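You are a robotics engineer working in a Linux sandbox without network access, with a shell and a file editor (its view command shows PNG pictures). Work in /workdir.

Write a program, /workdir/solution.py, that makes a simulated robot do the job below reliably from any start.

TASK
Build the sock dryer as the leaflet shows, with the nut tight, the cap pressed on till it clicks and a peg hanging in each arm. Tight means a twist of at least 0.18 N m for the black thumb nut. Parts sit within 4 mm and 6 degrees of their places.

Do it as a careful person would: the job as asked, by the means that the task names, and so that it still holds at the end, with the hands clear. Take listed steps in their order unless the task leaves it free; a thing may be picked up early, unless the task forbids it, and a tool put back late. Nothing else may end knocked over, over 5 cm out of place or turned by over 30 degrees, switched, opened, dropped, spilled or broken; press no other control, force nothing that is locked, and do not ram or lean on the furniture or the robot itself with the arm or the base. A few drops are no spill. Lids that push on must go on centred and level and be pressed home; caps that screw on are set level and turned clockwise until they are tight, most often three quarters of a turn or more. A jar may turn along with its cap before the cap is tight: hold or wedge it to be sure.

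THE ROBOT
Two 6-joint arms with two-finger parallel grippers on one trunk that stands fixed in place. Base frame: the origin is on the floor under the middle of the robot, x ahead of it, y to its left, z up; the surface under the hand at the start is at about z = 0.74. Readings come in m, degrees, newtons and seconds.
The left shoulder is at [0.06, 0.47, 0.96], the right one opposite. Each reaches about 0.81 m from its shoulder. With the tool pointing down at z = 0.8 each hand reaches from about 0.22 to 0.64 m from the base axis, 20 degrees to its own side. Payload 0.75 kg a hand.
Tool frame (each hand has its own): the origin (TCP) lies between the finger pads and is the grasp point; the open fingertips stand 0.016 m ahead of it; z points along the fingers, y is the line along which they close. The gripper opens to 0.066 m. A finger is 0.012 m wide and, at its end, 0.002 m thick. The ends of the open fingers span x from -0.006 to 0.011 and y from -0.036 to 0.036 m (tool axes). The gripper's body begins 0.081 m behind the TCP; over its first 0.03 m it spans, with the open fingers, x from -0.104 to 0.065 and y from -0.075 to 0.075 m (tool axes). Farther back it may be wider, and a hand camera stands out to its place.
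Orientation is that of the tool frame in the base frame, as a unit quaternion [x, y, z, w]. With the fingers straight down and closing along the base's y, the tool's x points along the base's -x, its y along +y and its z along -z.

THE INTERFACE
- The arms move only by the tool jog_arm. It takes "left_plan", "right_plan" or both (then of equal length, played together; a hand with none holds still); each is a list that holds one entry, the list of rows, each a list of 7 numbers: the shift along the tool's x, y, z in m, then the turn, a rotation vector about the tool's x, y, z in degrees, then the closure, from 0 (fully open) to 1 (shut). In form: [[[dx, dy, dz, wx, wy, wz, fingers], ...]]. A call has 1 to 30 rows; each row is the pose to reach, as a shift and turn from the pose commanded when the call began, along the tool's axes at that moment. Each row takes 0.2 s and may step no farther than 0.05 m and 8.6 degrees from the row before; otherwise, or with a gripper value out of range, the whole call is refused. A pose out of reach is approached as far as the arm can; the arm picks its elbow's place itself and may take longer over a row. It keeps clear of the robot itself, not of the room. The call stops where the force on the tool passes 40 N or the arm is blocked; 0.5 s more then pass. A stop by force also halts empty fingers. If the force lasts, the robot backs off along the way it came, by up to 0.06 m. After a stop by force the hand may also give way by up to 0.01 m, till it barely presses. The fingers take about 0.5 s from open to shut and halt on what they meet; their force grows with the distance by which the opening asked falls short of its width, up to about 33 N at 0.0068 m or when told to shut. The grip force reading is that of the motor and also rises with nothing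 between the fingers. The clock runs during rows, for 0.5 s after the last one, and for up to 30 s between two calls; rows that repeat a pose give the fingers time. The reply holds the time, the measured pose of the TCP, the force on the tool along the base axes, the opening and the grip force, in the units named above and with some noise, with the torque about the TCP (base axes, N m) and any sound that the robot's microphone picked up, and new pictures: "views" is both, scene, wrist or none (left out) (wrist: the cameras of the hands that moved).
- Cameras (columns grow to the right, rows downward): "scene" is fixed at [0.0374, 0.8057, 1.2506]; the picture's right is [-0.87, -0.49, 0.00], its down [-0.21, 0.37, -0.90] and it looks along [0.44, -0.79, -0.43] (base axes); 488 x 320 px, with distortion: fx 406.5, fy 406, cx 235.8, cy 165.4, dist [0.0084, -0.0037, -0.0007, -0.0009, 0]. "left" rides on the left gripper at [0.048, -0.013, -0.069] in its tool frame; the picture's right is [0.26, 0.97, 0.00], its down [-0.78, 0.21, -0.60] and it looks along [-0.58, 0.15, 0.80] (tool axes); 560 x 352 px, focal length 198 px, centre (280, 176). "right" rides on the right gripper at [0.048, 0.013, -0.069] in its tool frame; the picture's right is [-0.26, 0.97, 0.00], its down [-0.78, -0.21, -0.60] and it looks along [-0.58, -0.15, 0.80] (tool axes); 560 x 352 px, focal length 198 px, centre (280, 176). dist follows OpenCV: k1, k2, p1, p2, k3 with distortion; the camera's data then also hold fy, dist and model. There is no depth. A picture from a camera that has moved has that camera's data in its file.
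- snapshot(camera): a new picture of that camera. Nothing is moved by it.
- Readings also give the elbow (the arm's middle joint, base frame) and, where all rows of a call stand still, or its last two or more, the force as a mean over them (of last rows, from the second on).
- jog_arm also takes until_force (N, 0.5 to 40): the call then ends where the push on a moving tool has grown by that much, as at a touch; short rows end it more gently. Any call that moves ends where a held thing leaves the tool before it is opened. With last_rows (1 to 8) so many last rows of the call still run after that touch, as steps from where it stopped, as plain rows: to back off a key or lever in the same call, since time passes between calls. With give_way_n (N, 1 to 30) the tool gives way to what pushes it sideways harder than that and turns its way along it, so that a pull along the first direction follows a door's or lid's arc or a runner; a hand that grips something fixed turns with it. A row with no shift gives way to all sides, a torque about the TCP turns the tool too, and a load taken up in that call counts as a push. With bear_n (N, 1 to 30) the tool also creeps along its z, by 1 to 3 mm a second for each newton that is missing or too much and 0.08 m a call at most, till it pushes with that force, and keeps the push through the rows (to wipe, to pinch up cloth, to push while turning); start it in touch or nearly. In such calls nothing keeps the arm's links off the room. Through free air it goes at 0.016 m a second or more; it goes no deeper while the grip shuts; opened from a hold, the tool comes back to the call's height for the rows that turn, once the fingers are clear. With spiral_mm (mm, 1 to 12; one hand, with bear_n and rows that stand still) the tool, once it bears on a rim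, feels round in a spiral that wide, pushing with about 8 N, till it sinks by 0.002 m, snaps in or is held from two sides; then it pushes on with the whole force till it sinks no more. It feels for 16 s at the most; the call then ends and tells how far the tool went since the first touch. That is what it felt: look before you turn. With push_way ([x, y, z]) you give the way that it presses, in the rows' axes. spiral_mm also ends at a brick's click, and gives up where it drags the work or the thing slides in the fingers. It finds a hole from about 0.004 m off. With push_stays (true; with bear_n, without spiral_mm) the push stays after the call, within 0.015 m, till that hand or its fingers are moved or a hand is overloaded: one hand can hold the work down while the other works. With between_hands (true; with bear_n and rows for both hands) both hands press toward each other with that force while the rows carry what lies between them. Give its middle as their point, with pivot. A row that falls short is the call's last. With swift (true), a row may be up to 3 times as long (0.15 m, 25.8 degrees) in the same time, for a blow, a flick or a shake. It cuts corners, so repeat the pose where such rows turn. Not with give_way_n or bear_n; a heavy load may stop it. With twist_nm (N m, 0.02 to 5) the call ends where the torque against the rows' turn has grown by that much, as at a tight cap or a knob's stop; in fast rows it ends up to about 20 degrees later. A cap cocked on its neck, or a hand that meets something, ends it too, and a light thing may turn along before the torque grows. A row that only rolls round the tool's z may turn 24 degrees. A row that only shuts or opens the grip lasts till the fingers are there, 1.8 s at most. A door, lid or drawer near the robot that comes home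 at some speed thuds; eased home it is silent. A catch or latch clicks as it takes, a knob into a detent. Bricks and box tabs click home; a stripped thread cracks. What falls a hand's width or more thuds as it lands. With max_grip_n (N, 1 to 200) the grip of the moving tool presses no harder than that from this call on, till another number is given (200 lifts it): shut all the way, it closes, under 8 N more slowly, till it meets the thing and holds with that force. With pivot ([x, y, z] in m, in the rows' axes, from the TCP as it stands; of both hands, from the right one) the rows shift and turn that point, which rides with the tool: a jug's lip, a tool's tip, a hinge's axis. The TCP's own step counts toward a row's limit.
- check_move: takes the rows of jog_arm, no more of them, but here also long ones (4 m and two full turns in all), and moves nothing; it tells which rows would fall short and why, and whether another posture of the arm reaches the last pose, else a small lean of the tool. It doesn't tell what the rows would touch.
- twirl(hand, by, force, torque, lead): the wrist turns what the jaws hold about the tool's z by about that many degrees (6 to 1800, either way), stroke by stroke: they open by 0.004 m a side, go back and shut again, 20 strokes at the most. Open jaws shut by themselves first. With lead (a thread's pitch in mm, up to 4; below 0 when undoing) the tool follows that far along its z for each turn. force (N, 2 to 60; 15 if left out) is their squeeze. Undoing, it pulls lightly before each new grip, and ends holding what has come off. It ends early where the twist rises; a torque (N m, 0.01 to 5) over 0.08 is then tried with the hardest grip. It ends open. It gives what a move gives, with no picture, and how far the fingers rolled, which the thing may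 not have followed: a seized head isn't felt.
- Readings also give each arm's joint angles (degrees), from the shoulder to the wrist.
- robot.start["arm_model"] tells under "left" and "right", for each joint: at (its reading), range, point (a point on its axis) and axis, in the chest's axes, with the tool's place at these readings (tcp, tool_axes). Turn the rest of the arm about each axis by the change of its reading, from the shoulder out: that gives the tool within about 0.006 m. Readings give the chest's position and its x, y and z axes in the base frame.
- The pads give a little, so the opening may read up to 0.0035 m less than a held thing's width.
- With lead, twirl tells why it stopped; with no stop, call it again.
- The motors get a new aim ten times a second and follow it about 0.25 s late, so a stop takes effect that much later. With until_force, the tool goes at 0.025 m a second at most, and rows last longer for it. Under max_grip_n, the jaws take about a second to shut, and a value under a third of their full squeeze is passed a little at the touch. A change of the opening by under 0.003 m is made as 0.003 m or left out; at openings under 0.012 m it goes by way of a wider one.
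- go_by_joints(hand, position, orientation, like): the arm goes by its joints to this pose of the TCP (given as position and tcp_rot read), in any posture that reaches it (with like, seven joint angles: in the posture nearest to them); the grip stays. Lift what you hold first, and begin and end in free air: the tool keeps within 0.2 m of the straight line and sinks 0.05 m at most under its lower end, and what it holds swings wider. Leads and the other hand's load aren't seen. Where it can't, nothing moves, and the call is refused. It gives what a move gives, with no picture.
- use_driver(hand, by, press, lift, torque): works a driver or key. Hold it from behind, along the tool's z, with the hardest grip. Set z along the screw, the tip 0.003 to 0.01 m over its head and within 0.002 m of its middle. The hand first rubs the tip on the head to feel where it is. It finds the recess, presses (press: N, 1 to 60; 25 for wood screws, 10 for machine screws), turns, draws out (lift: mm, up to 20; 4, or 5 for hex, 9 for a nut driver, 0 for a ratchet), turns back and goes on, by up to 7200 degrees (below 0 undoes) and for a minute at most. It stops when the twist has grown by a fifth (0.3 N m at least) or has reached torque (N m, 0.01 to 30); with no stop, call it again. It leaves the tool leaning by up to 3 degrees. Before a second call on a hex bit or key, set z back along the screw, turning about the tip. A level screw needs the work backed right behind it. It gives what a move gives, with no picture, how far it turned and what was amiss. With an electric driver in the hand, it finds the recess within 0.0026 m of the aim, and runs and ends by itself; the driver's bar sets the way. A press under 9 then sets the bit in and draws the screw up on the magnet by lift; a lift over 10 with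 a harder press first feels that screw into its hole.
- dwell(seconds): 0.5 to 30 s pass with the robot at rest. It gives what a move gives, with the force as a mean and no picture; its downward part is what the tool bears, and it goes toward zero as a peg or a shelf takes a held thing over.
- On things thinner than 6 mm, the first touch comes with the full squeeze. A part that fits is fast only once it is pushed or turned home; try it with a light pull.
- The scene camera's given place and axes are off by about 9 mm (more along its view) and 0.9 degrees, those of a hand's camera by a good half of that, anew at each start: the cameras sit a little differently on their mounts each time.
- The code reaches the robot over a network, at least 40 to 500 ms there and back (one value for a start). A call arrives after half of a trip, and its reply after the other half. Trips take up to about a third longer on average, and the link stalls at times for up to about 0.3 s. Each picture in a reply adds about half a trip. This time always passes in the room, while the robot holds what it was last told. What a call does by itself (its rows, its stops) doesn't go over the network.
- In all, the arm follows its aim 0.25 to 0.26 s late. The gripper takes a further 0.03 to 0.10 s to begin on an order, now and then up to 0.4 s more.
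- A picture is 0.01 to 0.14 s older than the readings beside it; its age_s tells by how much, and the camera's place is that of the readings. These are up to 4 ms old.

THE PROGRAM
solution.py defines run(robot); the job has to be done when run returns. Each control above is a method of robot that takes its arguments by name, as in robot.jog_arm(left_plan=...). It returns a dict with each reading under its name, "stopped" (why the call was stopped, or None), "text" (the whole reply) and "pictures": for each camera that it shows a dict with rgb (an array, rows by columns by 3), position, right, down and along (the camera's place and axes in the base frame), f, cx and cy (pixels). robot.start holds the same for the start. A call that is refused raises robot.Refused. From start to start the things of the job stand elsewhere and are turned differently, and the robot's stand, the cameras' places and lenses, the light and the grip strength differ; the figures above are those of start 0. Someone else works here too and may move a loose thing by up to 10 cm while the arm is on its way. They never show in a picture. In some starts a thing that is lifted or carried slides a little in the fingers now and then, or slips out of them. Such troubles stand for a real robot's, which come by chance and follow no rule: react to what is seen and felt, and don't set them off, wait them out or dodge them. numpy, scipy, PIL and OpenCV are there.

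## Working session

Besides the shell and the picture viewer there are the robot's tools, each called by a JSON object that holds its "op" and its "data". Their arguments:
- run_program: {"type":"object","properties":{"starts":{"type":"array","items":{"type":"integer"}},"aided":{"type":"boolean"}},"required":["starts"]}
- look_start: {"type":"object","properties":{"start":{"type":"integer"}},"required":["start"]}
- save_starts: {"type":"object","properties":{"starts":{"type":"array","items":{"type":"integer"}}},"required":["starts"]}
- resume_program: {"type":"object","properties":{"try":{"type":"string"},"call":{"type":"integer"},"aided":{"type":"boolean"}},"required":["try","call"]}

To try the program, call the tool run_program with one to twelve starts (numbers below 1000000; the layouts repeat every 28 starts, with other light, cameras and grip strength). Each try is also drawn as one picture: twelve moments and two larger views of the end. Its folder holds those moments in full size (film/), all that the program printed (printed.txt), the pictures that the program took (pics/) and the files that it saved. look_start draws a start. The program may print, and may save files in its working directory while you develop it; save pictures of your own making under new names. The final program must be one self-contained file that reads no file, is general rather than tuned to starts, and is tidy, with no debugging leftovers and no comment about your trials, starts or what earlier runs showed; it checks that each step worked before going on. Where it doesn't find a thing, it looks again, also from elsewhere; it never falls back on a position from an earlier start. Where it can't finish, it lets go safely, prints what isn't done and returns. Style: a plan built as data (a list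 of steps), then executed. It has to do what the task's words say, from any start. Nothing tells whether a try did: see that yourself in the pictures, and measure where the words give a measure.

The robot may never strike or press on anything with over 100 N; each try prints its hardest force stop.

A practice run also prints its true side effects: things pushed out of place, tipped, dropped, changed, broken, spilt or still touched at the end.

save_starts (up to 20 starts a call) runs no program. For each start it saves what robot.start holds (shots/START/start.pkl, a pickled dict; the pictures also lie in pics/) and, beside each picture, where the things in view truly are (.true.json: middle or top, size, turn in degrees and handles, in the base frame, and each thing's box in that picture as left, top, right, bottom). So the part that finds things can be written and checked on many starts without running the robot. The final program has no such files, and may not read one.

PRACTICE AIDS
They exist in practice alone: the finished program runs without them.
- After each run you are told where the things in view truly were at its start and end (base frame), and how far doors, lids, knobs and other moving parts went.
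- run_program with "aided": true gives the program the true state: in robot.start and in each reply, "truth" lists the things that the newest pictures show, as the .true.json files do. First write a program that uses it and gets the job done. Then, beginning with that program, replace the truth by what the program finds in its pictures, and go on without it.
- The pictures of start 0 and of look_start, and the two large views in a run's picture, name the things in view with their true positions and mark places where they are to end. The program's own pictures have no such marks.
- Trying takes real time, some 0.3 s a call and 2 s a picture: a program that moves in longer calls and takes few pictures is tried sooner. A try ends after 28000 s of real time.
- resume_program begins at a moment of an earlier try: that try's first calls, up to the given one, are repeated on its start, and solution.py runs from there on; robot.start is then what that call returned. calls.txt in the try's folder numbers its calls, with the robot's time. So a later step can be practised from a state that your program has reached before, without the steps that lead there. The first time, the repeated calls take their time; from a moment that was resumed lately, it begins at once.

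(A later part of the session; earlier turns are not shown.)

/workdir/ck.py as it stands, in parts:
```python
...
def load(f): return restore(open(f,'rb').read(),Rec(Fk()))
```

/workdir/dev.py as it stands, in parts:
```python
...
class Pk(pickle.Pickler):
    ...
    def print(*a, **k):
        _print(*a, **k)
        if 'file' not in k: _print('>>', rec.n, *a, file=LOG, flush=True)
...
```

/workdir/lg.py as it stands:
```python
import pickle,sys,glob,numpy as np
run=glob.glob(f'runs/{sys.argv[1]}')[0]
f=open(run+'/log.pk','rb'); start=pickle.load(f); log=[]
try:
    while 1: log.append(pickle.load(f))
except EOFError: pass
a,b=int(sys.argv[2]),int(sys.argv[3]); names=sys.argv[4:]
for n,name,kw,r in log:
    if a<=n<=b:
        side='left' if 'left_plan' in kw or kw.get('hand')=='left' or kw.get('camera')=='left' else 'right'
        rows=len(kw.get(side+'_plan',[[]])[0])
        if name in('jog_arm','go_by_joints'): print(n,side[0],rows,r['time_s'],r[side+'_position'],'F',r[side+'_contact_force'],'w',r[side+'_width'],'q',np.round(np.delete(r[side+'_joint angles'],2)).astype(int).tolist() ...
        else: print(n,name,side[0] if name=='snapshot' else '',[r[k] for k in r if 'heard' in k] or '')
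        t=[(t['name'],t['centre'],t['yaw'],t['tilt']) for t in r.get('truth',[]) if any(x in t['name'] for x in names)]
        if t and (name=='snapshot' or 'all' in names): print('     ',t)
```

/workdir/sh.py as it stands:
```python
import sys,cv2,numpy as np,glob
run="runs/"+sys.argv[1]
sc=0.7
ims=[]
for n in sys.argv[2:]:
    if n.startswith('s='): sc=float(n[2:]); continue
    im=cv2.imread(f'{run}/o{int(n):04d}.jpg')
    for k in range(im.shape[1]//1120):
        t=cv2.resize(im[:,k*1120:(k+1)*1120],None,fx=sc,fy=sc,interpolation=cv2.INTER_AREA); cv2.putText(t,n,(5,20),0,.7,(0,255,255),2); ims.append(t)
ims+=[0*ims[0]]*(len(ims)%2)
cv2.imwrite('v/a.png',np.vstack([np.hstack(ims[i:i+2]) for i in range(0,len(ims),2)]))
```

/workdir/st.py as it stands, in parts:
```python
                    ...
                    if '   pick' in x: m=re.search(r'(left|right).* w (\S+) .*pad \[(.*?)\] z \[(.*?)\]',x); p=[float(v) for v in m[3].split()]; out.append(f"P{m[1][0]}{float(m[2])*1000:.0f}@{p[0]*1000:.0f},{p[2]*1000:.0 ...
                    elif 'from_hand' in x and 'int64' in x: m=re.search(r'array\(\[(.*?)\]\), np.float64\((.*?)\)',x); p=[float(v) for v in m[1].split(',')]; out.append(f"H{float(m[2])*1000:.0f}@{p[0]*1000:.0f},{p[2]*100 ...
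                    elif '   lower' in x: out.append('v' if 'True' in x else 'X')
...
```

View /workdir/v/a.png

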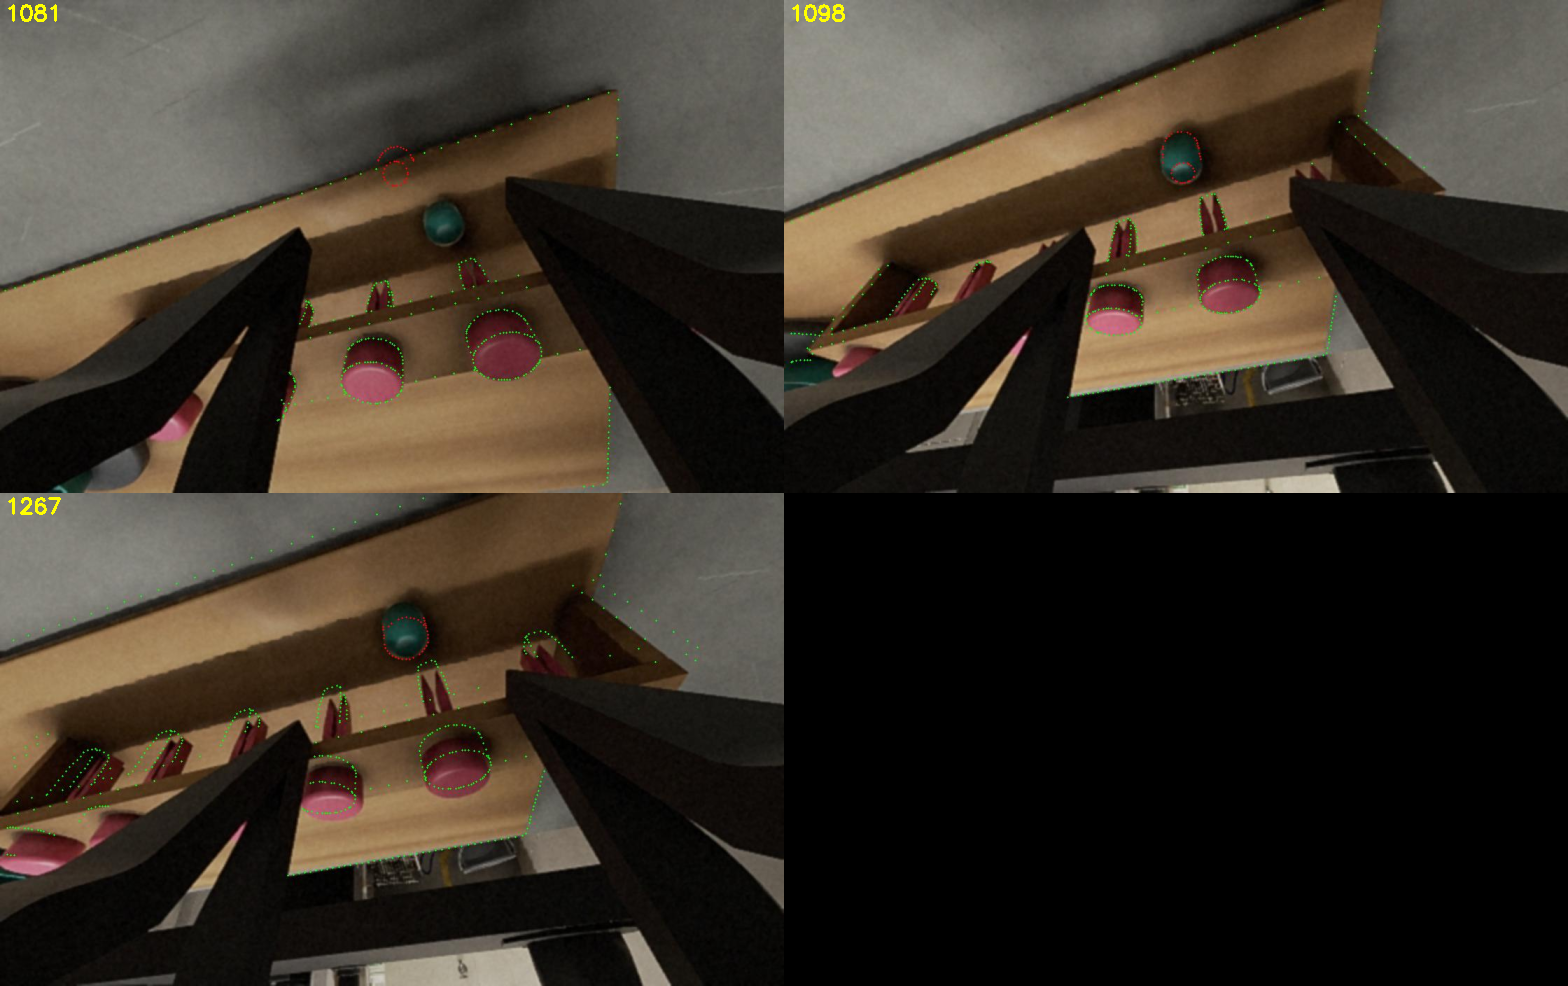

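```bash
cd /workdir; f(){ grep -v "wind" runs/030_start$1/trace.txt | awk "/CK $2/{f=1} /CK $3/{f=0} f" | grep -v "sight [0-9]*  stand" | cut -c1-170 | sed 's/np.float64//g;s/array//g'; }; f 9 07 10; echo; f 23 10 11 | head -12; echo; f 23 00 01 | head -8; echo; f 17 18 19
```

```text
CK 07 call 584 t 1104 01:42:23
   pick 8.2s left {} skew 0 w 0.0092 0.025 part [0.536 0.281 0.768] pad [-0.04 -0.    0.01] z [ 0.26  0.01 -0.97] q [-27.  32. 101.  15.  35. -34.]
   sight 589 arm 0.88 [ 0.  -0.3 -0.3 -1.1 -0.5 -0.1] stand 0.00 [ 0.7 -1.1  2.4] l 0.6 0.1s
   take 594 left True 0.0092 0.0082 [ 0.   0.5  0.3  0.  -0.2  0.1]
   from_hand 0.3s left (np.int64(1), (([0.015, 0.   , 0.01 ]), (0.0129)))
   sight 600 arm 0.86 [ -6.5  -6.6  18.8 179.3  -6.4  -0.4] stand 0.79 [-0.2 -1.2  2.6] l 2.3 r 1.2 0.2s
   from_hand 0.9s left (np.int64(1), (([0.015, 0.   , 0.01 ]), (0.0129)))
   sight 608 arm 0.83 [ 0.5 -8.1  0.3  0.3 -0.4 -6.5] stand 0.44 [-0.8 -0.5  2.1] l 1.8 r 0.6 0.4s
   from_hand 0.9s left (np.int64(1), (([0.015, 0.   , 0.01 ]), (0.0129)))
   sight 616 arm 0.87 [-1.3 -3.   0.2 -0.3 -0.5 -2.4] stand 0.73 [-0.5 -0.8  2.3] l 0.8 r 1.3 0.2s
   take 621 right True 0.0129 0.0129 [ 0.2  0.3  0.3 -0.4  0.2 -0.2]
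   sight 627 arm 0.59 [-0.5  2.6 -0.3  0.1  0.   1.2] stand 0.79 [ 0.4 -0.   2.3] r 0.9 l 0.9 0.6s
   from_hand 0.0s right (0, (([ 52.,  32., 116.,  59., -68.,  66.]), (0.917)))
   sight 636 arm 0.70 [2.2 2.  0.2 2.4 0.6 3.2] stand 0.80 [-1.1 -0.2  1.4] r 0.7 l 0.6 0.7s
   sight 643 arm 0.69 [-1.9  0.9  0.2  1.9 -0.7 -3. ] stand 0.84 [-1.5  0.2  1.5] r 0.4 l 0.4 0.9s
   sight 649 arm 0.65 [ 0.5  0.   0.2 -0.7  0.3  1. ] stand 0.87 [-1.8  0.6  1.3] r 0.3 l 0.4 1.2s
   lower 657 True [ 0.6 -0.1 21.2] [ 0.4  0.5 -0.2]
   sight 660 arm 0.78 [-1.1 -0.2 -0.2  1.  -0.5 -0.8] stand 0.85 [-2.1  1.1  1. ] r 0.5 l 0.6 0.7s
   NOTE 661 heard thud
   sight 666 arm 0.33 [-1.4 -4.2  4.5  0.6 -0.  -5.2] stand 0.76 [-2.1  1.2  1. ] r 1.4 l 0.7 0.8s
   accept False [0.3 1.4 4.1] 1.2 0.33
>> 666 arm 4: the arm is not seen in its seat
   sight 676 arm 0.30 [ 0.4  2.8 10.4 11.2  0.4  2.8] stand 0.79 [-1.7  0.9  1.2] l 1.3 r 1.0 0.4s
   accept False [ 3.  -0.1 10.8] 10.1 0.3
   gather 690 4 arm:0.64@[ 0.445 -0.149  0.76 ] up -0.2 missing []
   pick 6.4s left {} skew 0 w 0.0092 0.025 part [0.537 0.189 0.768] pad [-0.04  0.    0.01] z [ 0.51  0.01 -0.86] q [-41.  35.  99.  45.  29. -74.]
   sight 694 arm 0.89 [-0.5 -0.1  0.1 -0.7 -0.1 -0.1] stand 0.00 [-3.2  0.7  2.1] l 0.4 0.1s
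   take 699 left True 0.0092 0.0078 [ 0.6 -0.3  1.2  0.1 -0.1 -0.1]
   from_hand 0.4s left (np.int64(1), (([0.015, 0.   , 0.01 ]), (0.0129)))
   sight 705 arm 0.80 [ 1.  -2.3 -0.9 -0.   0.4 -2.4] stand 0.00 [-3.2  0.7  2.1] l 1.0 r 0.4 0.1s
   take 710 right True 0.0129 0.0129 [ 0.8  1.1  0.9 -0.2  0.1  0.3]
   sight 716 arm 0.75 [ 0.5  2.8  0.   0.  -0.   3.2] stand 0.83 [-3.   2.3  1.6] r 0.6 l 1.4 0.6s
   from_hand 0.0s right (0, (([  54.,   33.,  112., -116.,   74.,   62.]), (0.917)))
   sight 722 arm 0.84 [ 0.2 -0.9  0.1 -1.  -0.6 -2.1] stand 0.80 [-1.9  1.1  1.8] r 1.5 l 0.7 0.8s
   sight 729 arm 0.84 [-0.4  0.5  0.4 -0.1  0.   0.5] stand 0.75 [-1.7  0.9  1.3] r 0.7 l 0.4 0.2s
   lower 736 True [ 0.3  0.2 22.2] [0.4 0.1 0.3]
   sight 739 arm 0.90 [-1.   1.4 -0.4  3.2  0.7  1. ] stand 0.75 [-1.5  0.7  1.4] r 2.3 l 0.1 0.3s
   sight 745 arm 0.92 [ 0.1 -0.2 -1.6 -0.8  3.4 -0.5] stand 0.78 [-1.5  0.2  1.3] r 0.5 l 0.8 0.6s
   accept True [-0.1  1.1  1.5] 2.9 0.92
CK 08 call 745 t 1452 01:47:42
   pick 3.3s left {} skew 0 w 0.0092 0.025 part [0.538 0.097 0.768] pad [-0.04 -0.    0.01] z [ 0.71  0.01 -0.7 ] q [-54.  45.  89.  72.  37.  74.]
   sight 751 arm 0.13 [ 8.7 -9.5  0.6  3.9  3.5 -0.9] stand 0.65 [-1.6  1.6  1.6] l 0.9 0.4s
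>> 751 arm 5: the arm is not where it was
   gather 764 4 arm:0.93@[0.552 0.02  0.756] up 1.0 missing []
   pick 1.4s right {} skew 0 w 0.0129 0.029 part [ 0.445 -0.149  0.76 ] pad [0.041 0.009 0.01 ] z [ 0.78  0.07 -0.63] q [ 47.  38. 110.  76. -31. -27.]
   sight 769 arm 0.78 [-4.2  2.1  0.9 -3.8  0.5 -0. ] stand 0.69 [-1.7  0.7  0.4] r 1.7 0.3s
   take 776 right True 0.0129 0.0133 [-0.8  1.  -0.5 -0.2 -0.2  0.1]
   from_hand 0.4s right (np.int64(1), (([-0.025,  0.   ,  0.01 ]), (0.0129)))
   sight 783 arm 0.83 [ 7.9 -3.5  0.   0.5 -1.1 -1.7] stand 0.77 [-2.2  1.7  0.4] r 1.9 l 0.7 0.7s
   from_hand 0.5s right (np.int64(1), (([-0.025,  0.   ,  0.01 ]), (0.0129)))
   sight 790 arm 0.76 [ 0.8 -0.9  0.5 -0.3  0.3  0.4] stand 0.82 [-2.2  2.3  0.2] r 0.9 l 1.5 0.5s
   take 796 left True 0.0129 0.0129 [-0.6  0.   0.1  0.1  0.  -0. ]
   sight 802 arm 0.69 [-1.4  2.5 -0.6 -1.1 -0.1 -2.9] stand 0.00 [-1.9  0.1 -0.1] l 1.6 r 1.5 0.5s
   from_hand 0.0s left (0, (([ -45.,   44.,   91.,   39.,  -52., -113.]), (0.915)))
   sight 811 arm 0.75 [-2.   1.2  0.2 -2.6  0.2  1.8] stand 0.79 [-2.6  0.1  0.3] l 1.5 r 1.5 0.6s
   sight 818 arm 0.75 [-0.1  0.7  0.5  0.2 -0.  -0.3] stand 0.78 [-2.5  0.1  0.9] l 0.6 r 0.4 0.6s
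   lower 831 True [-1.3 -0.2 21.2] [-1.9 -2.9  1.5]
   sight 834 arm 0.52 [-0.4 -0.2 -2.4  2.7 -0.6 -0.7] stand 0.72 [-1.9  0.3  1. ] l 4.0 r 1.2 0.6s
   sight 840 arm 0.67 [ 0.6 -1.1 -3.1 -1.3  3.4  0.6] stand 0.71 [-2.8  0.9  1.1] l 2.4 r 1.0 0.9s
   accept True [0.8 0.8 1.1] 2.7 0.67
CK 09 call 840 t 1667 01:51:01
   pick 15.5s left {'daring': True} skew 54 w 0.0092 0.055 part [0.552 0.02  0.756] pad [-0.036 -0.     0.012] z [-0.15 -0.69 -0.71] q [-34.  68.  40. -46.  63.  90.]
   sight 847 arm 0.83 [ 0.1 -0.6  0.1  0.5  0.7 -0.4] stand 0.69 [-2.5  0.1  1.8] l 1.5 0.3s
   take 852 left False 0.0092 0.014 [-0.8 -0.8  0.2  0.1  0.   0. ]
>> 852 arm 6: the arm is not between the fingers
   gather 868 4 arm:0.94@[0.551 0.036 0.756] up 1.0 missing []
   pick 2.8s left {} skew 30 w 0.0092 0.046 part [0.551 0.036 0.756] pad [-0.02 -0.    0.01] z [-0.05 -0.64 -0.77] q [ -34.   67.   39.  141.  -59. -100.]
   sight 872 arm 0.81 [ 0.1 -0.5 -0.2 -0.4 -0.3  0.1] stand 0.74 [-2.   1.   2.3] l 1.2 0.2s
   take 877 left False 0.0092 0.0125 [ 1.1 -0.   0.1  0.1  0.   0.1]
>> 877 arm 6: the arm is not between the fingers
   gather 893 4 arm:0.90@[0.559 0.041 0.756] up 1.0 missing []
   pick 2.5s left {} skew 30 w 0.0092 0.046 part [0.559 0.041 0.756] pad [-0.02 -0.    0.01] z [ 0.07 -0.64 -0.77] q [ -34.   62.   51.  -40.   48. -104.]
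   sight 896 arm 0.86 [ 0.3 -0.2  0.4 -1.4  1.1 -0. ] stand 0.60 [-1.8  2.   3.6] l 1.1 0.1s
   take 901 left False 0.0092 0.0125 [ 0.8 -0.4 -0.5 -0.1  0.  -0.1]
>> 901 arm 6: the arm is not between the fingers
   gather 916 4 arm:0.94@[0.57  0.045 0.756] up 1.0 missing []
   pick 2.3s left {} skew 15 w 0.0092 0.036 part [0.57  0.045 0.756] pad [-0.02 -0.    0.01] z [ 0.04 -0.64 -0.76] q [-33.  68.  39. -38.  55.  77.]
   sight 920 arm 0.89 [-0.2 -0.4 -0.8  0.4  0.7 -0.4] stand 0.68 [-2.1  1.6  2.9] l 0.7 0.2s
   take 926 left True 0.0092 0.0082 [-0.4 -0.8  0.3  0.   0.1  0.2]
   from_hand 0.6s left (np.int64(1), (([0.041, 0.009, 0.01 ]), (0.0129)))
   sight 932 arm 0.78 [-0.1 -0.   0.7 -1.6 -0.6  0.1] stand 0.83 [-1.9  2.6  2.7] l 0.6 r 0.6 0.5s
   take 938 right True 0.0129 0.0133 [-1.  -0.2  0.3  0.1 -0.1 -0.2]
   sight 944 arm 0.72 [-0.4  0.2 -0.8  0.6  0.4 -0.4] stand 0.88 [-2.6  2.1  2.5] r 1.0 l 1.0 0.5s
   from_hand 0.0s right (0, (([ 15.,  39., 101.,  91.,  94., -47.]), (0.917)))
   sight 951 arm 0.77 [ 0.6  0.8 -0.4  1.  -0.3  0.4] stand 0.69 [-2.4  0.8  2.5] r 0.2 l 0.8 0.6s
   sight 958 arm 0.87 [-0.1  0.4  0.2  1.  -0.2  0. ] stand 0.72 [-2.1  0.1  2.9] r 0.5 l 0.3 0.2s
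   lower 965 True [-0.3 -0.1 20.8] [-0.1 -0.1  0.3]
   sight 968 arm 0.91 [-0.2  0.4 -0.2  0.   0.2  0.1] stand 0.62 [-1.9 -0.2  2.6] r 0.7 l 0.6 0.2s
   sight 974 arm 0.82 [-1.1 -0.6 -0.7  2.3  2.  -1.4] stand 0.69 [-2.2 -0.1  1.7] r 1.8 l 2.1 0.3s
   accept True [ 1.4 -1.1  0.8] 3.0 0.82

CK 10 call 705 t 1484 01:48:58
   pick 10.9s right {} skew 0 w 0.0542 0.066 part [ 0.352 -0.376  0.753] pad [-0.    -0.     0.005] z [-0.11 -0.33 -0.94] q [ 28.  26. 120. -19.  46. 148.]
   sight 711 disc 0.88 [ 0.1  0.2  0.2 -0.1 -0.   0.6] stand 0.00 [ 0.1 -0.3  5. ] r 1.0 0.1s
   take 716 right False 0.0542 0.0 [-0.4 -0.5 -0.9  0.1  0.  -0.1]
>> 716 disc: the disc is not between the fingers
   gather 731 4 disc:0.82@[ 0.41  -0.412  0.754] up 1.0 missing []
   pick 12.7s right {} skew 0 w 0.0542 0.066 part [ 0.41  -0.412  0.754] pad [-0.     0.     0.005] z [ 0.07  0.32 -0.94] q [   0.   24.  123.   36.   30. -106.]
   sight 735 disc 0.89 [ 0.8 -0.4 -0.9 -0.7  0.8 -0.4] stand 0.83 [-0.3 -1.   4.9] r 2.2 0.1s
   take 740 right True 0.0542 0.0525 [ 0.5 -0.4  0.4  0.3  0.2  0.1]
   from_hand 0.0s right (0, (([37., 32., 66., -1., 58.,  1.]), (0.936)))
   sight 746 disc 0.83 [ 0.3  0.9 -0.4  2.1  1.1 -0.2] stand 0.65 [0.4 0.3 4.2] r 0.5 l 0.4 0.8s
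   sight 753 disc 0.81 [-0.4  0.5  0.3  0.1  0.1 -0.5] stand 0.69 [0.4 0.3 4. ] r 0.4 l 0.4 0.8s

CK 00 call 82 t 161 01:28:56
   pick 6.6s left {} skew 0 w 0.0254 0.041 part [0.425 0.253 0.771] pad [-0.     0.     0.008] z [-0. -0. -1.] q [-31.  31. 100.   2.  48.  -0.]
   sight 86 dish 0.91 [ 0.2 -0.   0.1 -0.2  0.1 -1.7] stand 0.00 [ 0.  0. -0.] l 0.5 0.1s
   take 91 left True 0.0254 0.0248 [-0.1  0.2  0.4 -0.1 -0.  -0.1]
   from_hand 0.5s left None
>> 95 dish: the dish needs a new grip
   gather 109 4 dish:0.96@[ 0.39  -0.029  0.771] up 1.0 missing []
   pick 1.6s right {} skew 0 w 0.0254 0.041 part [ 0.39  -0.029  0.771] pad [0.    0.    0.008] z [ 0.33  0.8  -0.51] q [ 47.  40. 111. -34. -37.  17.]

CK 18 call 1542 t 2522 02:16:17
   pick 13.2s right {} skew 0 w 0.022 0.033 part [ 0.617 -0.443  0.789] pad [-0.     0.     0.027] z [-0.01 -0.49 -0.87] q [ 14.  56.  49. -32.  84. 113.]
   sight 1547 peg 0.76 [-0.2 -1.5  0.4  1.2  0.3 -0.4] stand 0.00 [-1.3  1.6  1.8] r 0.7 0.3s
   take 1552 right True 0.022 0.0218 [ 0.4 -0.   0.1 -0.1 -0.2 -0. ]
   from_hand 0.1s right (0, (([ 48.,  29.,  73.,   7.,  51., -19.]), (0.92)))
   sight 1559 peg 0.59 [-0.1 -3.6  2.2 -1.1 -0.7  1.6] stand 0.86 [-1.7  1.7  1.6] r 2.2 l 1.9 1.7s
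   sight 1564 peg 0.64 [ 0.3  0.6 -1.1 -0.7 -0.5 -0.3] stand 0.83 [-2.3  1.9  1.4] r 1.1 l 1.5 0.6s
   sight 1571 peg 0.70 [ 0.2  1.6 -0.9  0.3  1.6 89.4] stand 0.86 [-2.4  1.6  1. ] r 0.4 l 0.2 0.7s
>> 1571 peg 5: the peg has shifted in the hand
   gather 1617 14 missing ['peg']
   gather 1655 25 missing ['peg']
   from_hand 0.2s right (0, (([50., 26., 78., -1., 45., -1.]), (0.928)))
   sight 1660 peg 0.57 [ -2.5   2.2  -5.4   1.7 -11.4  -1.6] stand 0.81 [-2.1  1.5  1.4] r 1.2 l 0.9 0.6s
   sight 1664 peg 0.52 [ 0.1 -0.5 -1.4  0.3  1.5 -0. ] stand 0.86 [-2.   1.4  2.1] r 0.8 l 1.9 0.6s
   sight 1669 peg 0.58 [ 0.2 -0.1 -0.4  0.  -0.2  0.6] stand 0.86 [-2.5  1.8  2.2] r 0.3 l 1.6 0.7s
>> 1674 peg 5: the peg needs a new grip
   gather 1690 4 peg:0.61@[0.405 0.081 0.758] up 0.1 missing ['peg']
   pick 12.2s right {} skew 0 w 0.022 0.033 part [0.405 0.081 0.758] pad [0.    0.    0.027] z [ 0.09  0.37 -0.92] q [ 60.  63.  45.   5.  52. -89.]
   sight 1695 peg 0.82 [ 1.4  1.  -0.8  0.5 -0.3  0.2] stand 0.00 [-2.1  2.9  2.2] r 1.0 0.1s
   take 1701 right True 0.022 0.0215 [-0.6 -0.   0.5 -0.   0.  -0.2]
   from_hand 0.1s right (0, (([ 59.,  31., 110.,  30., -55., -19.]), (0.92)))
   sight 1707 peg 0.71 [-0.5  1.2 -0.6  0.3 -1.3  2. ] stand 0.83 [-2.3  1.7  2.6] r 1.4 l 1.5 0.6s
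   sight 1714 peg 0.71 [-0.   0.2  0.7  0.1  0.  -0.1] stand 0.81 [-2.5  1.6  2.9] r 1.1 l 0.6 0.6s
   lower 1724 True [-0.3  0.3 51.9] [-0.4  0.6  4. ]
   sight 1727 peg 0.62 [-0.   0.3 -0.2  0.2 -0.2 -1. ] stand 0.80 [-2.8  1.6  2.6] r 0.6 l 0.6 0.6s
   sight 1733 peg 0.70 [ 0.8 -1.8  0.9  1.4  0.4  8.4] stand 0.79 [-2.9  1.7  2. ] r 1.0 l 0.5 0.6s
   accept True [-1.  -0.6 -0. ] 2.8 0.7
```

```bash
cd /workdir; export OMP_NUM_THREADS=1 OPENBLAS_NUM_THREADS=1; python3 sh.py 030_start9 636 649 660 s=0.75;  python3 lg.py 030_start9 649 666 "dryer arm" hub| cut -c1-420
```

```text
649 snapshot l 
      [('dryer hub', [0.486, -0.08, 0.907], 91.0, 2), ('dryer arm', [0.547, -0.043, 0.913], 31.0, 5), ('dryer arm', [0.489, -0.154, 0.956], -85.0, 174), ('dryer arm', [0.548, -0.114, 0.914], -29.0, 4), ('dryer arm', [0.534, 0.187, 0.768], 0.0, 0), ('dryer arm', [0.485, -0.01, 0.914], 91.0, 4), ('dryer arm', [0.534, 0.095, 0.768], 0.0, 0)]
650 r 2 1266.0 [0.4811, -0.1784, 0.9406] F [-2.2, -1.4, 0.9] w 0.0129 q [53, 26, 115, 66, -62, 58]  
651 r 2 1267.2 [0.4818, -0.1775, 0.9387] F [-0.8, -2.0, 0.4] w 0.0129 q [53, 27, 115, 67, -63, 57]  
652 r 3 1268.6 [0.4816, -0.1769, 0.9343] F [-0.4, 0.0, -0.3] w 0.0129 q [53, 27, 115, 66, -63, 58]  
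653 r 3 1270.0 [0.4818, -0.1773, 0.9309] F [0.4, 0.3, 1.4] w 0.0129 q [53, 28, 115, 66, -63, 59]  
654 r 3 1271.4 [0.4817, -0.1774, 0.9284] F [0.3, -1.5, 1.3] w 0.0129 q [53, 28, 115, 66, -63, 59]  
655 r 3 1272.8 [0.4819, -0.1775, 0.9259] F [-0.4, -0.7, 0.8] w 0.0129 q [53, 28, 115, 66, -63, 59]  
656 r 4 1274.4 [0.4821, -0.1779, 0.9172] F [-1.0, -2.5, 1.2] w 0.0129 q [53, 30, 115, 65, -64, 61]  
657 r 2 1275.5 [0.4822, -0.1779, 0.9171] F [-0.3, 0.3, -0.4] w 0.0129 q [53, 30, 115, 65, -64, 61]  
658 dwell  
659 snapshot r 
      [('dryer hub', [0.486, -0.08, 0.907], 92.0, 1), ('dryer arm', [0.546, -0.043, 0.914], 32.0, 4), ('dryer arm', [0.49, -0.153, 0.935], -86.0, 175), ('dryer arm', [0.548, -0.114, 0.914], -28.0, 4), ('dryer arm', [0.534, 0.187, 0.768], 0.0, 0), ('dryer arm', [0.484, -0.01, 0.915], 92.0, 3), ('dryer arm', [0.534, 0.095, 0.768], 0.0, 0)]
660 snapshot l 
      [('dryer hub', [0.486, -0.08, 0.907], 92.0, 1), ('dryer arm', [0.546, -0.043, 0.914], 32.0, 4), ('dryer arm', [0.49, -0.153, 0.935], -86.0, 175), ('dryer arm', [0.548, -0.114, 0.913], -28.0, 4), ('dryer arm', [0.534, 0.187, 0.768], 0.0, 0), ('dryer arm', [0.484, -0.01, 0.915], 92.0, 3), ('dryer arm', [0.534, 0.095, 0.768], 0.0, 0)]
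661 r 1 1279.9 [0.4824, -0.1778, 0.9176] F [0.8, 0.7, -0.8] w 0.0218 q [53, 30, 115, 65, -64, 61]  ['thud']
662 r 8 1282.3 [0.4332, -0.1774, 0.9223] F [0.7, 1.8, -1.7] w 0.0218 q [60, 26, 121, 70, -68, 62]  
663 r 1 1283.5 [0.4328, -0.1778, 0.9227] F [1.1, 1.4, -2.0] w 0.0655 q [60, 26, 121, 70, -68, 62]  
664 dwell  
665 snapshot r 
      [('dryer hub', [0.486, -0.08, 0.907], 92.0, 2), ('dryer arm', [0.547, -0.043, 0.913], 32.0, 5), ('dryer arm', [0.439, -0.152, 0.758], -4.0, 90), ('dryer arm', [0.548, -0.114, 0.914], -28.0, 4), ('dryer arm', [0.534, 0.187, 0.768], 0.0, 0), ('dryer arm', [0.484, -0.01, 0.914], 92.0, 4), ('dryer arm', [0.534, 0.095, 0.768], 0.0, 0)]
666 snapshot l 
      [('dryer hub', [0.486, -0.08, 0.907], 92.0, 2), ('dryer arm', [0.547, -0.043, 0.913], 32.0, 5), ('dryer arm', [0.439, -0.152, 0.758], -4.0, 90), ('dryer arm', [0.548, -0.114, 0.914], -28.0, 4), ('dryer arm', [0.534, 0.187, 0.768], 0.0, 0), ('dryer arm', [0.484, -0.01, 0.914], 92.0, 4), ('dryer arm', [0.534, 0.095, 0.768], 0.0, 0)]
```

View /workdir/v/a.png

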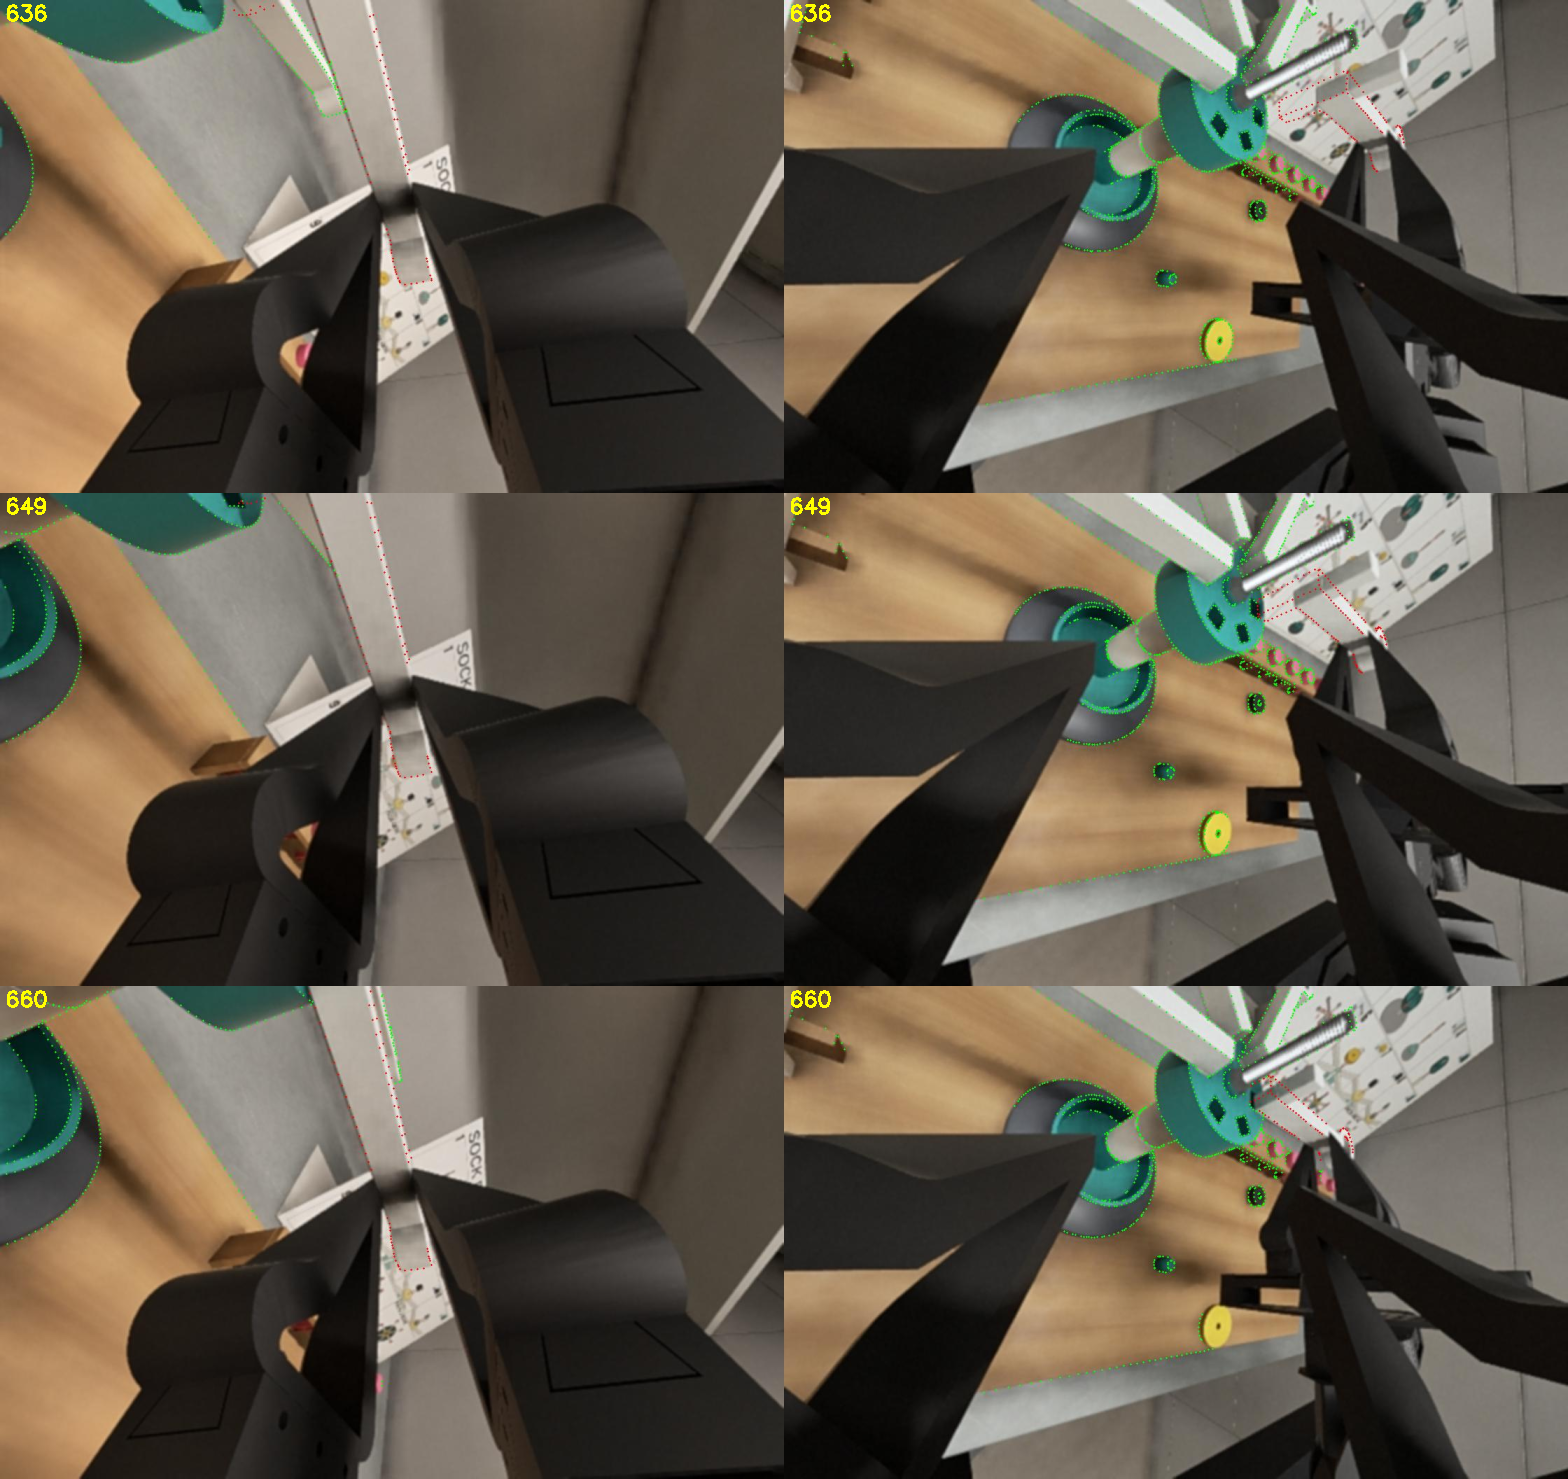

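```bash
cd /workdir; cat ev.py evs.py ed1.py st.py; cat t45.py t47.py t50.py; python3 - <<'E'
import pickle
f=open('/workdir/runs/030_start9/log.pk','rb'); s=pickle.load(f)
for i in range(660): r=pickle.load(f)
print(r[3]['truth'][:3])
E
```

```text
from off import *
import off
G=sys.modules['ck'].__dict__
raw=[c.cell_contents for c in Workplace.sight.__closure__ if getattr(c.cell_contents,'__name__','')=='sight'][0]
def light(run,name):
    u=pickle.Unpickler(open(f'runs/{run}/{name}.pkl','rb')); rec=Rec(Fk())
    u.persistent_load=lambda i: rec if i[0]=='robot' else SHAPES[i[1]] if i[0]=='shape' else globals()[i[1]]
    return u.load()[0]
def cases(run,kind):
    for f in sorted(glob.glob(f'runs/{run}/s[0-9]*.pkl')):
        name=f[-9:-4]; b,part,a,ns=light(run,name)
        if part is not None and part.kind==kind and any(x.held is part for x in b.arms): yield name,b,part
def nose_error(b,part,T):
    hub=[t for t in T if t['name']=='dryer hub']; H=b.placed['hub']
    if not hub: return
    Ht=at(*hub[0]['centre'])@turn(2,np.arctan2(H.T[1,0],H.T[0,0])+wrap(hub[0]['yaw']*DEG-np.arctan2(H.T[1,0],H.T[0,0]),60*DEG))
    est=inv(H.T)@part.T
    c=[inv(Ht)@at(*t['centre'])@turn(2,t['yaw']*DEG) for t in T if t['name']=='dryer arm']
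    c=[x for x in c if norm(x[:3,3]-est[:3,3])<.02]
    if not c: return
    n=[TENON,0,0,1]; e=(est@n-c[0]@n)[:3]; e[2]=est[2,3]-c[0][2,3]
    return est[:3,:3].T@e*1000
if __name__=='__main__':
  for run in sys.argv[1:]:
    for name,b,part in cases(run,'arm'):
        if 'hub' not in b.placed or not 0.012<(part.place-b.placed['hub'].place)[2]<.06 or norm((part.place-b.placed['hub'].place)[:2])>.085: continue
        b,P,part,a=dump(run,name); T=truth_of(P); t=time.time(); RANDOM.bit_generator.state=np.random.default_rng(0).bit_generator.state
        e0=nose_error(b,part,T)
        raw(b,P,part,*a); e=nose_error(b,part,T)
        if e is not None: print(run[:3],run[9:],name,len(b.placed)-3,P[0].arm.side[0],f'{P[0].arm.grip*1000:.0f} {part.rating:.2f} before {norm(e0[:2]):.1f} after {norm(e[:2]):.1f}',np.round(e,1),f'{time.time()-t:.1f}s',flush=True)
import sys,numpy as np
R=[l.split() for f in sys.argv[1:] for l in open(f) if 'after' in l]
for w in ('9','13','26'):
    e=np.array([float(r[10]) for r in R if r[5]==w])
    if len(e): print(w,len(e),'median %.1f  75%% %.1f  90%% %.1f  max %.1f'%tuple(np.percentile(e,[50,75,90,100])),'over 2.5:',(e>2.5).sum())
print('time',np.mean([float(r[-1][:-1]) for r in R]))
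def sub(f,a,b,n=1):
    s=open('src/'+f).read(); assert s.count(a)>=1,(f,a); assert n!=1 or s.count(a)==1,(f,a,s.count(a)); open('src/'+f,'w').write(s.replace(a,b))
import re,glob,sys
want=eval(sys.argv[1])
for f in sorted(sum([glob.glob(f'runs/{b}_*/trace.txt') for b in sys.argv[2:]],[])):
    seg=[];n0=0
    for l in open(f):
        if l.startswith('CK'):
            k=int(l.split()[1]); n=int(l.split()[3])
            if k in want and n>n0:
                out=[]
                for x in seg:
                    if '   pick' in x: m=re.search(r'(left|right).* w (\S+) .*pad \[(.*?)\] z \[(.*?)\]',x); p=[float(v) for v in m[3].split()]; out.append(f"P{m[1][0]}{float(m[2])*1000:.0f}@{p[0]*1000:.0f},{p[2]*1000:.0f}")
                    elif 'from_hand' in x and 'int64' in x: m=re.search(r'array\(\[(.*?)\]\), np.float64\((.*?)\)',x); p=[float(v) for v in m[1].split(',')]; out.append(f"H{float(m[2])*1000:.0f}@{p[0]*1000:.0f},{p[2]*1000:.0f}")
                    elif '   lower' in x: out.append('v' if 'True' in x else 'X')
                    elif '   rub' in x: out.append('r')
                    elif 'accept' in x: out.append(('ok' if 'True' in x else 'NO')+x.split()[-1][1:])
                    elif x.startswith('>>'): out.append('!'+''.join(x.split(': ')[-1].split()[2:5])[:12])
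                s=' '.join(out).replace('r r','rr').replace('r r','rr')
                print(f[5:8],f.split('start')[1].split('/')[0].rjust(2),k,str(n-n0).rjust(4),s[:150])
            seg=[];n0=n
        else: seg.append(l)
from off import *
import resource,tracemalloc
run,name=sys.argv[1:3]
b,P,kinds=dump(run,name)
if len(sys.argv)>3:
    kinds=sys.argv[3].split(','); b.loose=[t for t in b.loose if t.kind not in kinds]
T=truth_of(P)
import off; off._logs.clear()
b.robot.log=[]
tracemalloc.start()
t=time.time()
n=len(b.loose)
import os; os.makedirs('/tmp/w',exist_ok=True); os.chdir('/tmp/w')
b.gather(P,kinds)
print(time.time()-t,'s peak MB',tracemalloc.get_traced_memory()[1]/1e6, 'pictures',len(P))
for t in b.loose[n:]: print(t.kind,round(t.rating,2),np.round(t.place,3),round(t.T[2,2],2))
for t in T:
    if KIND.get(t['name']) in kinds: print(t['name'],t['centre'],t['tilt'])
from off import *
Fk.start=pickle.load(open('shots/0/start.pkl','rb'))
for run,ck in [a.split(':') for a in sys.argv[1:]]:
    b=load(f'runs/028_start{run}/ck_{ck}.pkl'); b.recentre() if 0 else None
    for a in b.arms: a.q=b.posture(a,*HOME); a.held=None; a.drift=EYE
    k=int(ck)+1
    print('==',run,ck,[t.kind for t in b.loose])
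    for step in PLAN[k:k+(6 if PLAN[k].kind=='peg' else 1)]:
        seat=Body(step.seat,b.placed.get(step.base,b.stand)); parts=[p for p in b.loose if p.kind==step.kind]
        if not parts: break
        t=time.time()
        c=Chooser(b.space(),b.arms,step.kind,seat.T,step.depth+HOVER)
        p=c.from_table(b.space(),parts) or c.from_table(b.space(),parts,daring=True) or c.from_table(b.space(brushed=set(b.things())-set(parts)),parts,daring=True)
        print(step.name,'none' if not p else '',f'{time.time()-t:.1f}s')
        if not p: break
        a=p.arm; a.held=Thing(step.kind,inv(p.grasp),a); a.grip=p.width
        b.loose.remove(p.part)
        Chooser(b.space(),b.arms,step.kind,seat.T,step.depth+HOVER).from_hand(a); a.held=None
        b.placed[step.name]=Thing(step.kind,step.seat,seat.base)
from t49 import *
def route(b,arm,q,name):
    t=time.time()
    try: w=b.space(arm).route(arm,q); arm.trail=[arm.q,*w]; r=f'{name}{len(w)}'
    except Blocked: r=name+'BLOCKED'
    arm.q=q; return r+f'({time.time()-t:.0f}s)'
for mx,my in eval(sys.argv[1]):
  for rep in range(2):
    b=world(mx,my,13); nut,space,choices=b.placed['nut'],b.space(),[]; t=time.time()
    for a in b.arms: a.whim=RANDOM.normal(size=(2, 6)) * [[np.pi], [0.12*rep]]
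    for arm in b.arms:
        cost, swing = swings(space, arm, (*nut.place[:2], NUT_SEAT + NUT_GRIP))
        if swing:
            oc, q = bracing(space.plus(*[arm.points(q, OPEN) for q in swing[0][::2]]), arm.other, b.stand.T)
            choices.append((cost + oc, arm, swing, q))
    cost, arm, (path, headings, tilt, roll), q = min(choices, key=lambda choice: choice[0])
    o=arm.other; out=[f'{mx} {my} {cost:.1f} {arm.side} span {np.ptp(headings)} tilt {tilt} plan {time.time()-t:.0f}s']
    out.append(route(b,o,o.line(q,[backed(o.tool(q))])[-1],'brace')); o.q=q; o.width=.002
    out.append(route(b,arm,arm.line(path[0],[backed(arm.tool(path[0]))])[-1],'swing'))
    o.q=o.line(q,[backed(o.tool(q))])[-1]; arm.q=arm.line(path[-1],[backed(arm.tool(path[-1]))])[-1]; o.width=OPEN
    out.append(route(b,o,b.posture(o,*HOME),'home')); out.append(route(b,arm,b.posture(arm,*HOME),'home'))
    print(*out,flush=True)
[{'name': 'peg dish', 'centre': [0.487, -0.081, 0.79], 'size': [0.09, 0.09, 0.042], 'yaw': 39.0, 'tilt': 0, 'foot_top_z': [0.769, 0.811]}, {'name': 'mast sleeve', 'centre': [0.487, -0.081, 0.874], 'size': [0.026, 0.026, 0.042], 'yaw': -110.0, 'tilt': 0, 'foot_top_z': [0.853, 0.895]}, {'name': 'mast sleeve', 'centre': [0.486, -0.081, 0.832], 'size': [0.026, 0.026, 0.042], 'yaw': 94.0, 'tilt': 0, 'foot_top_z': [0.811, 0.853]}]
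```

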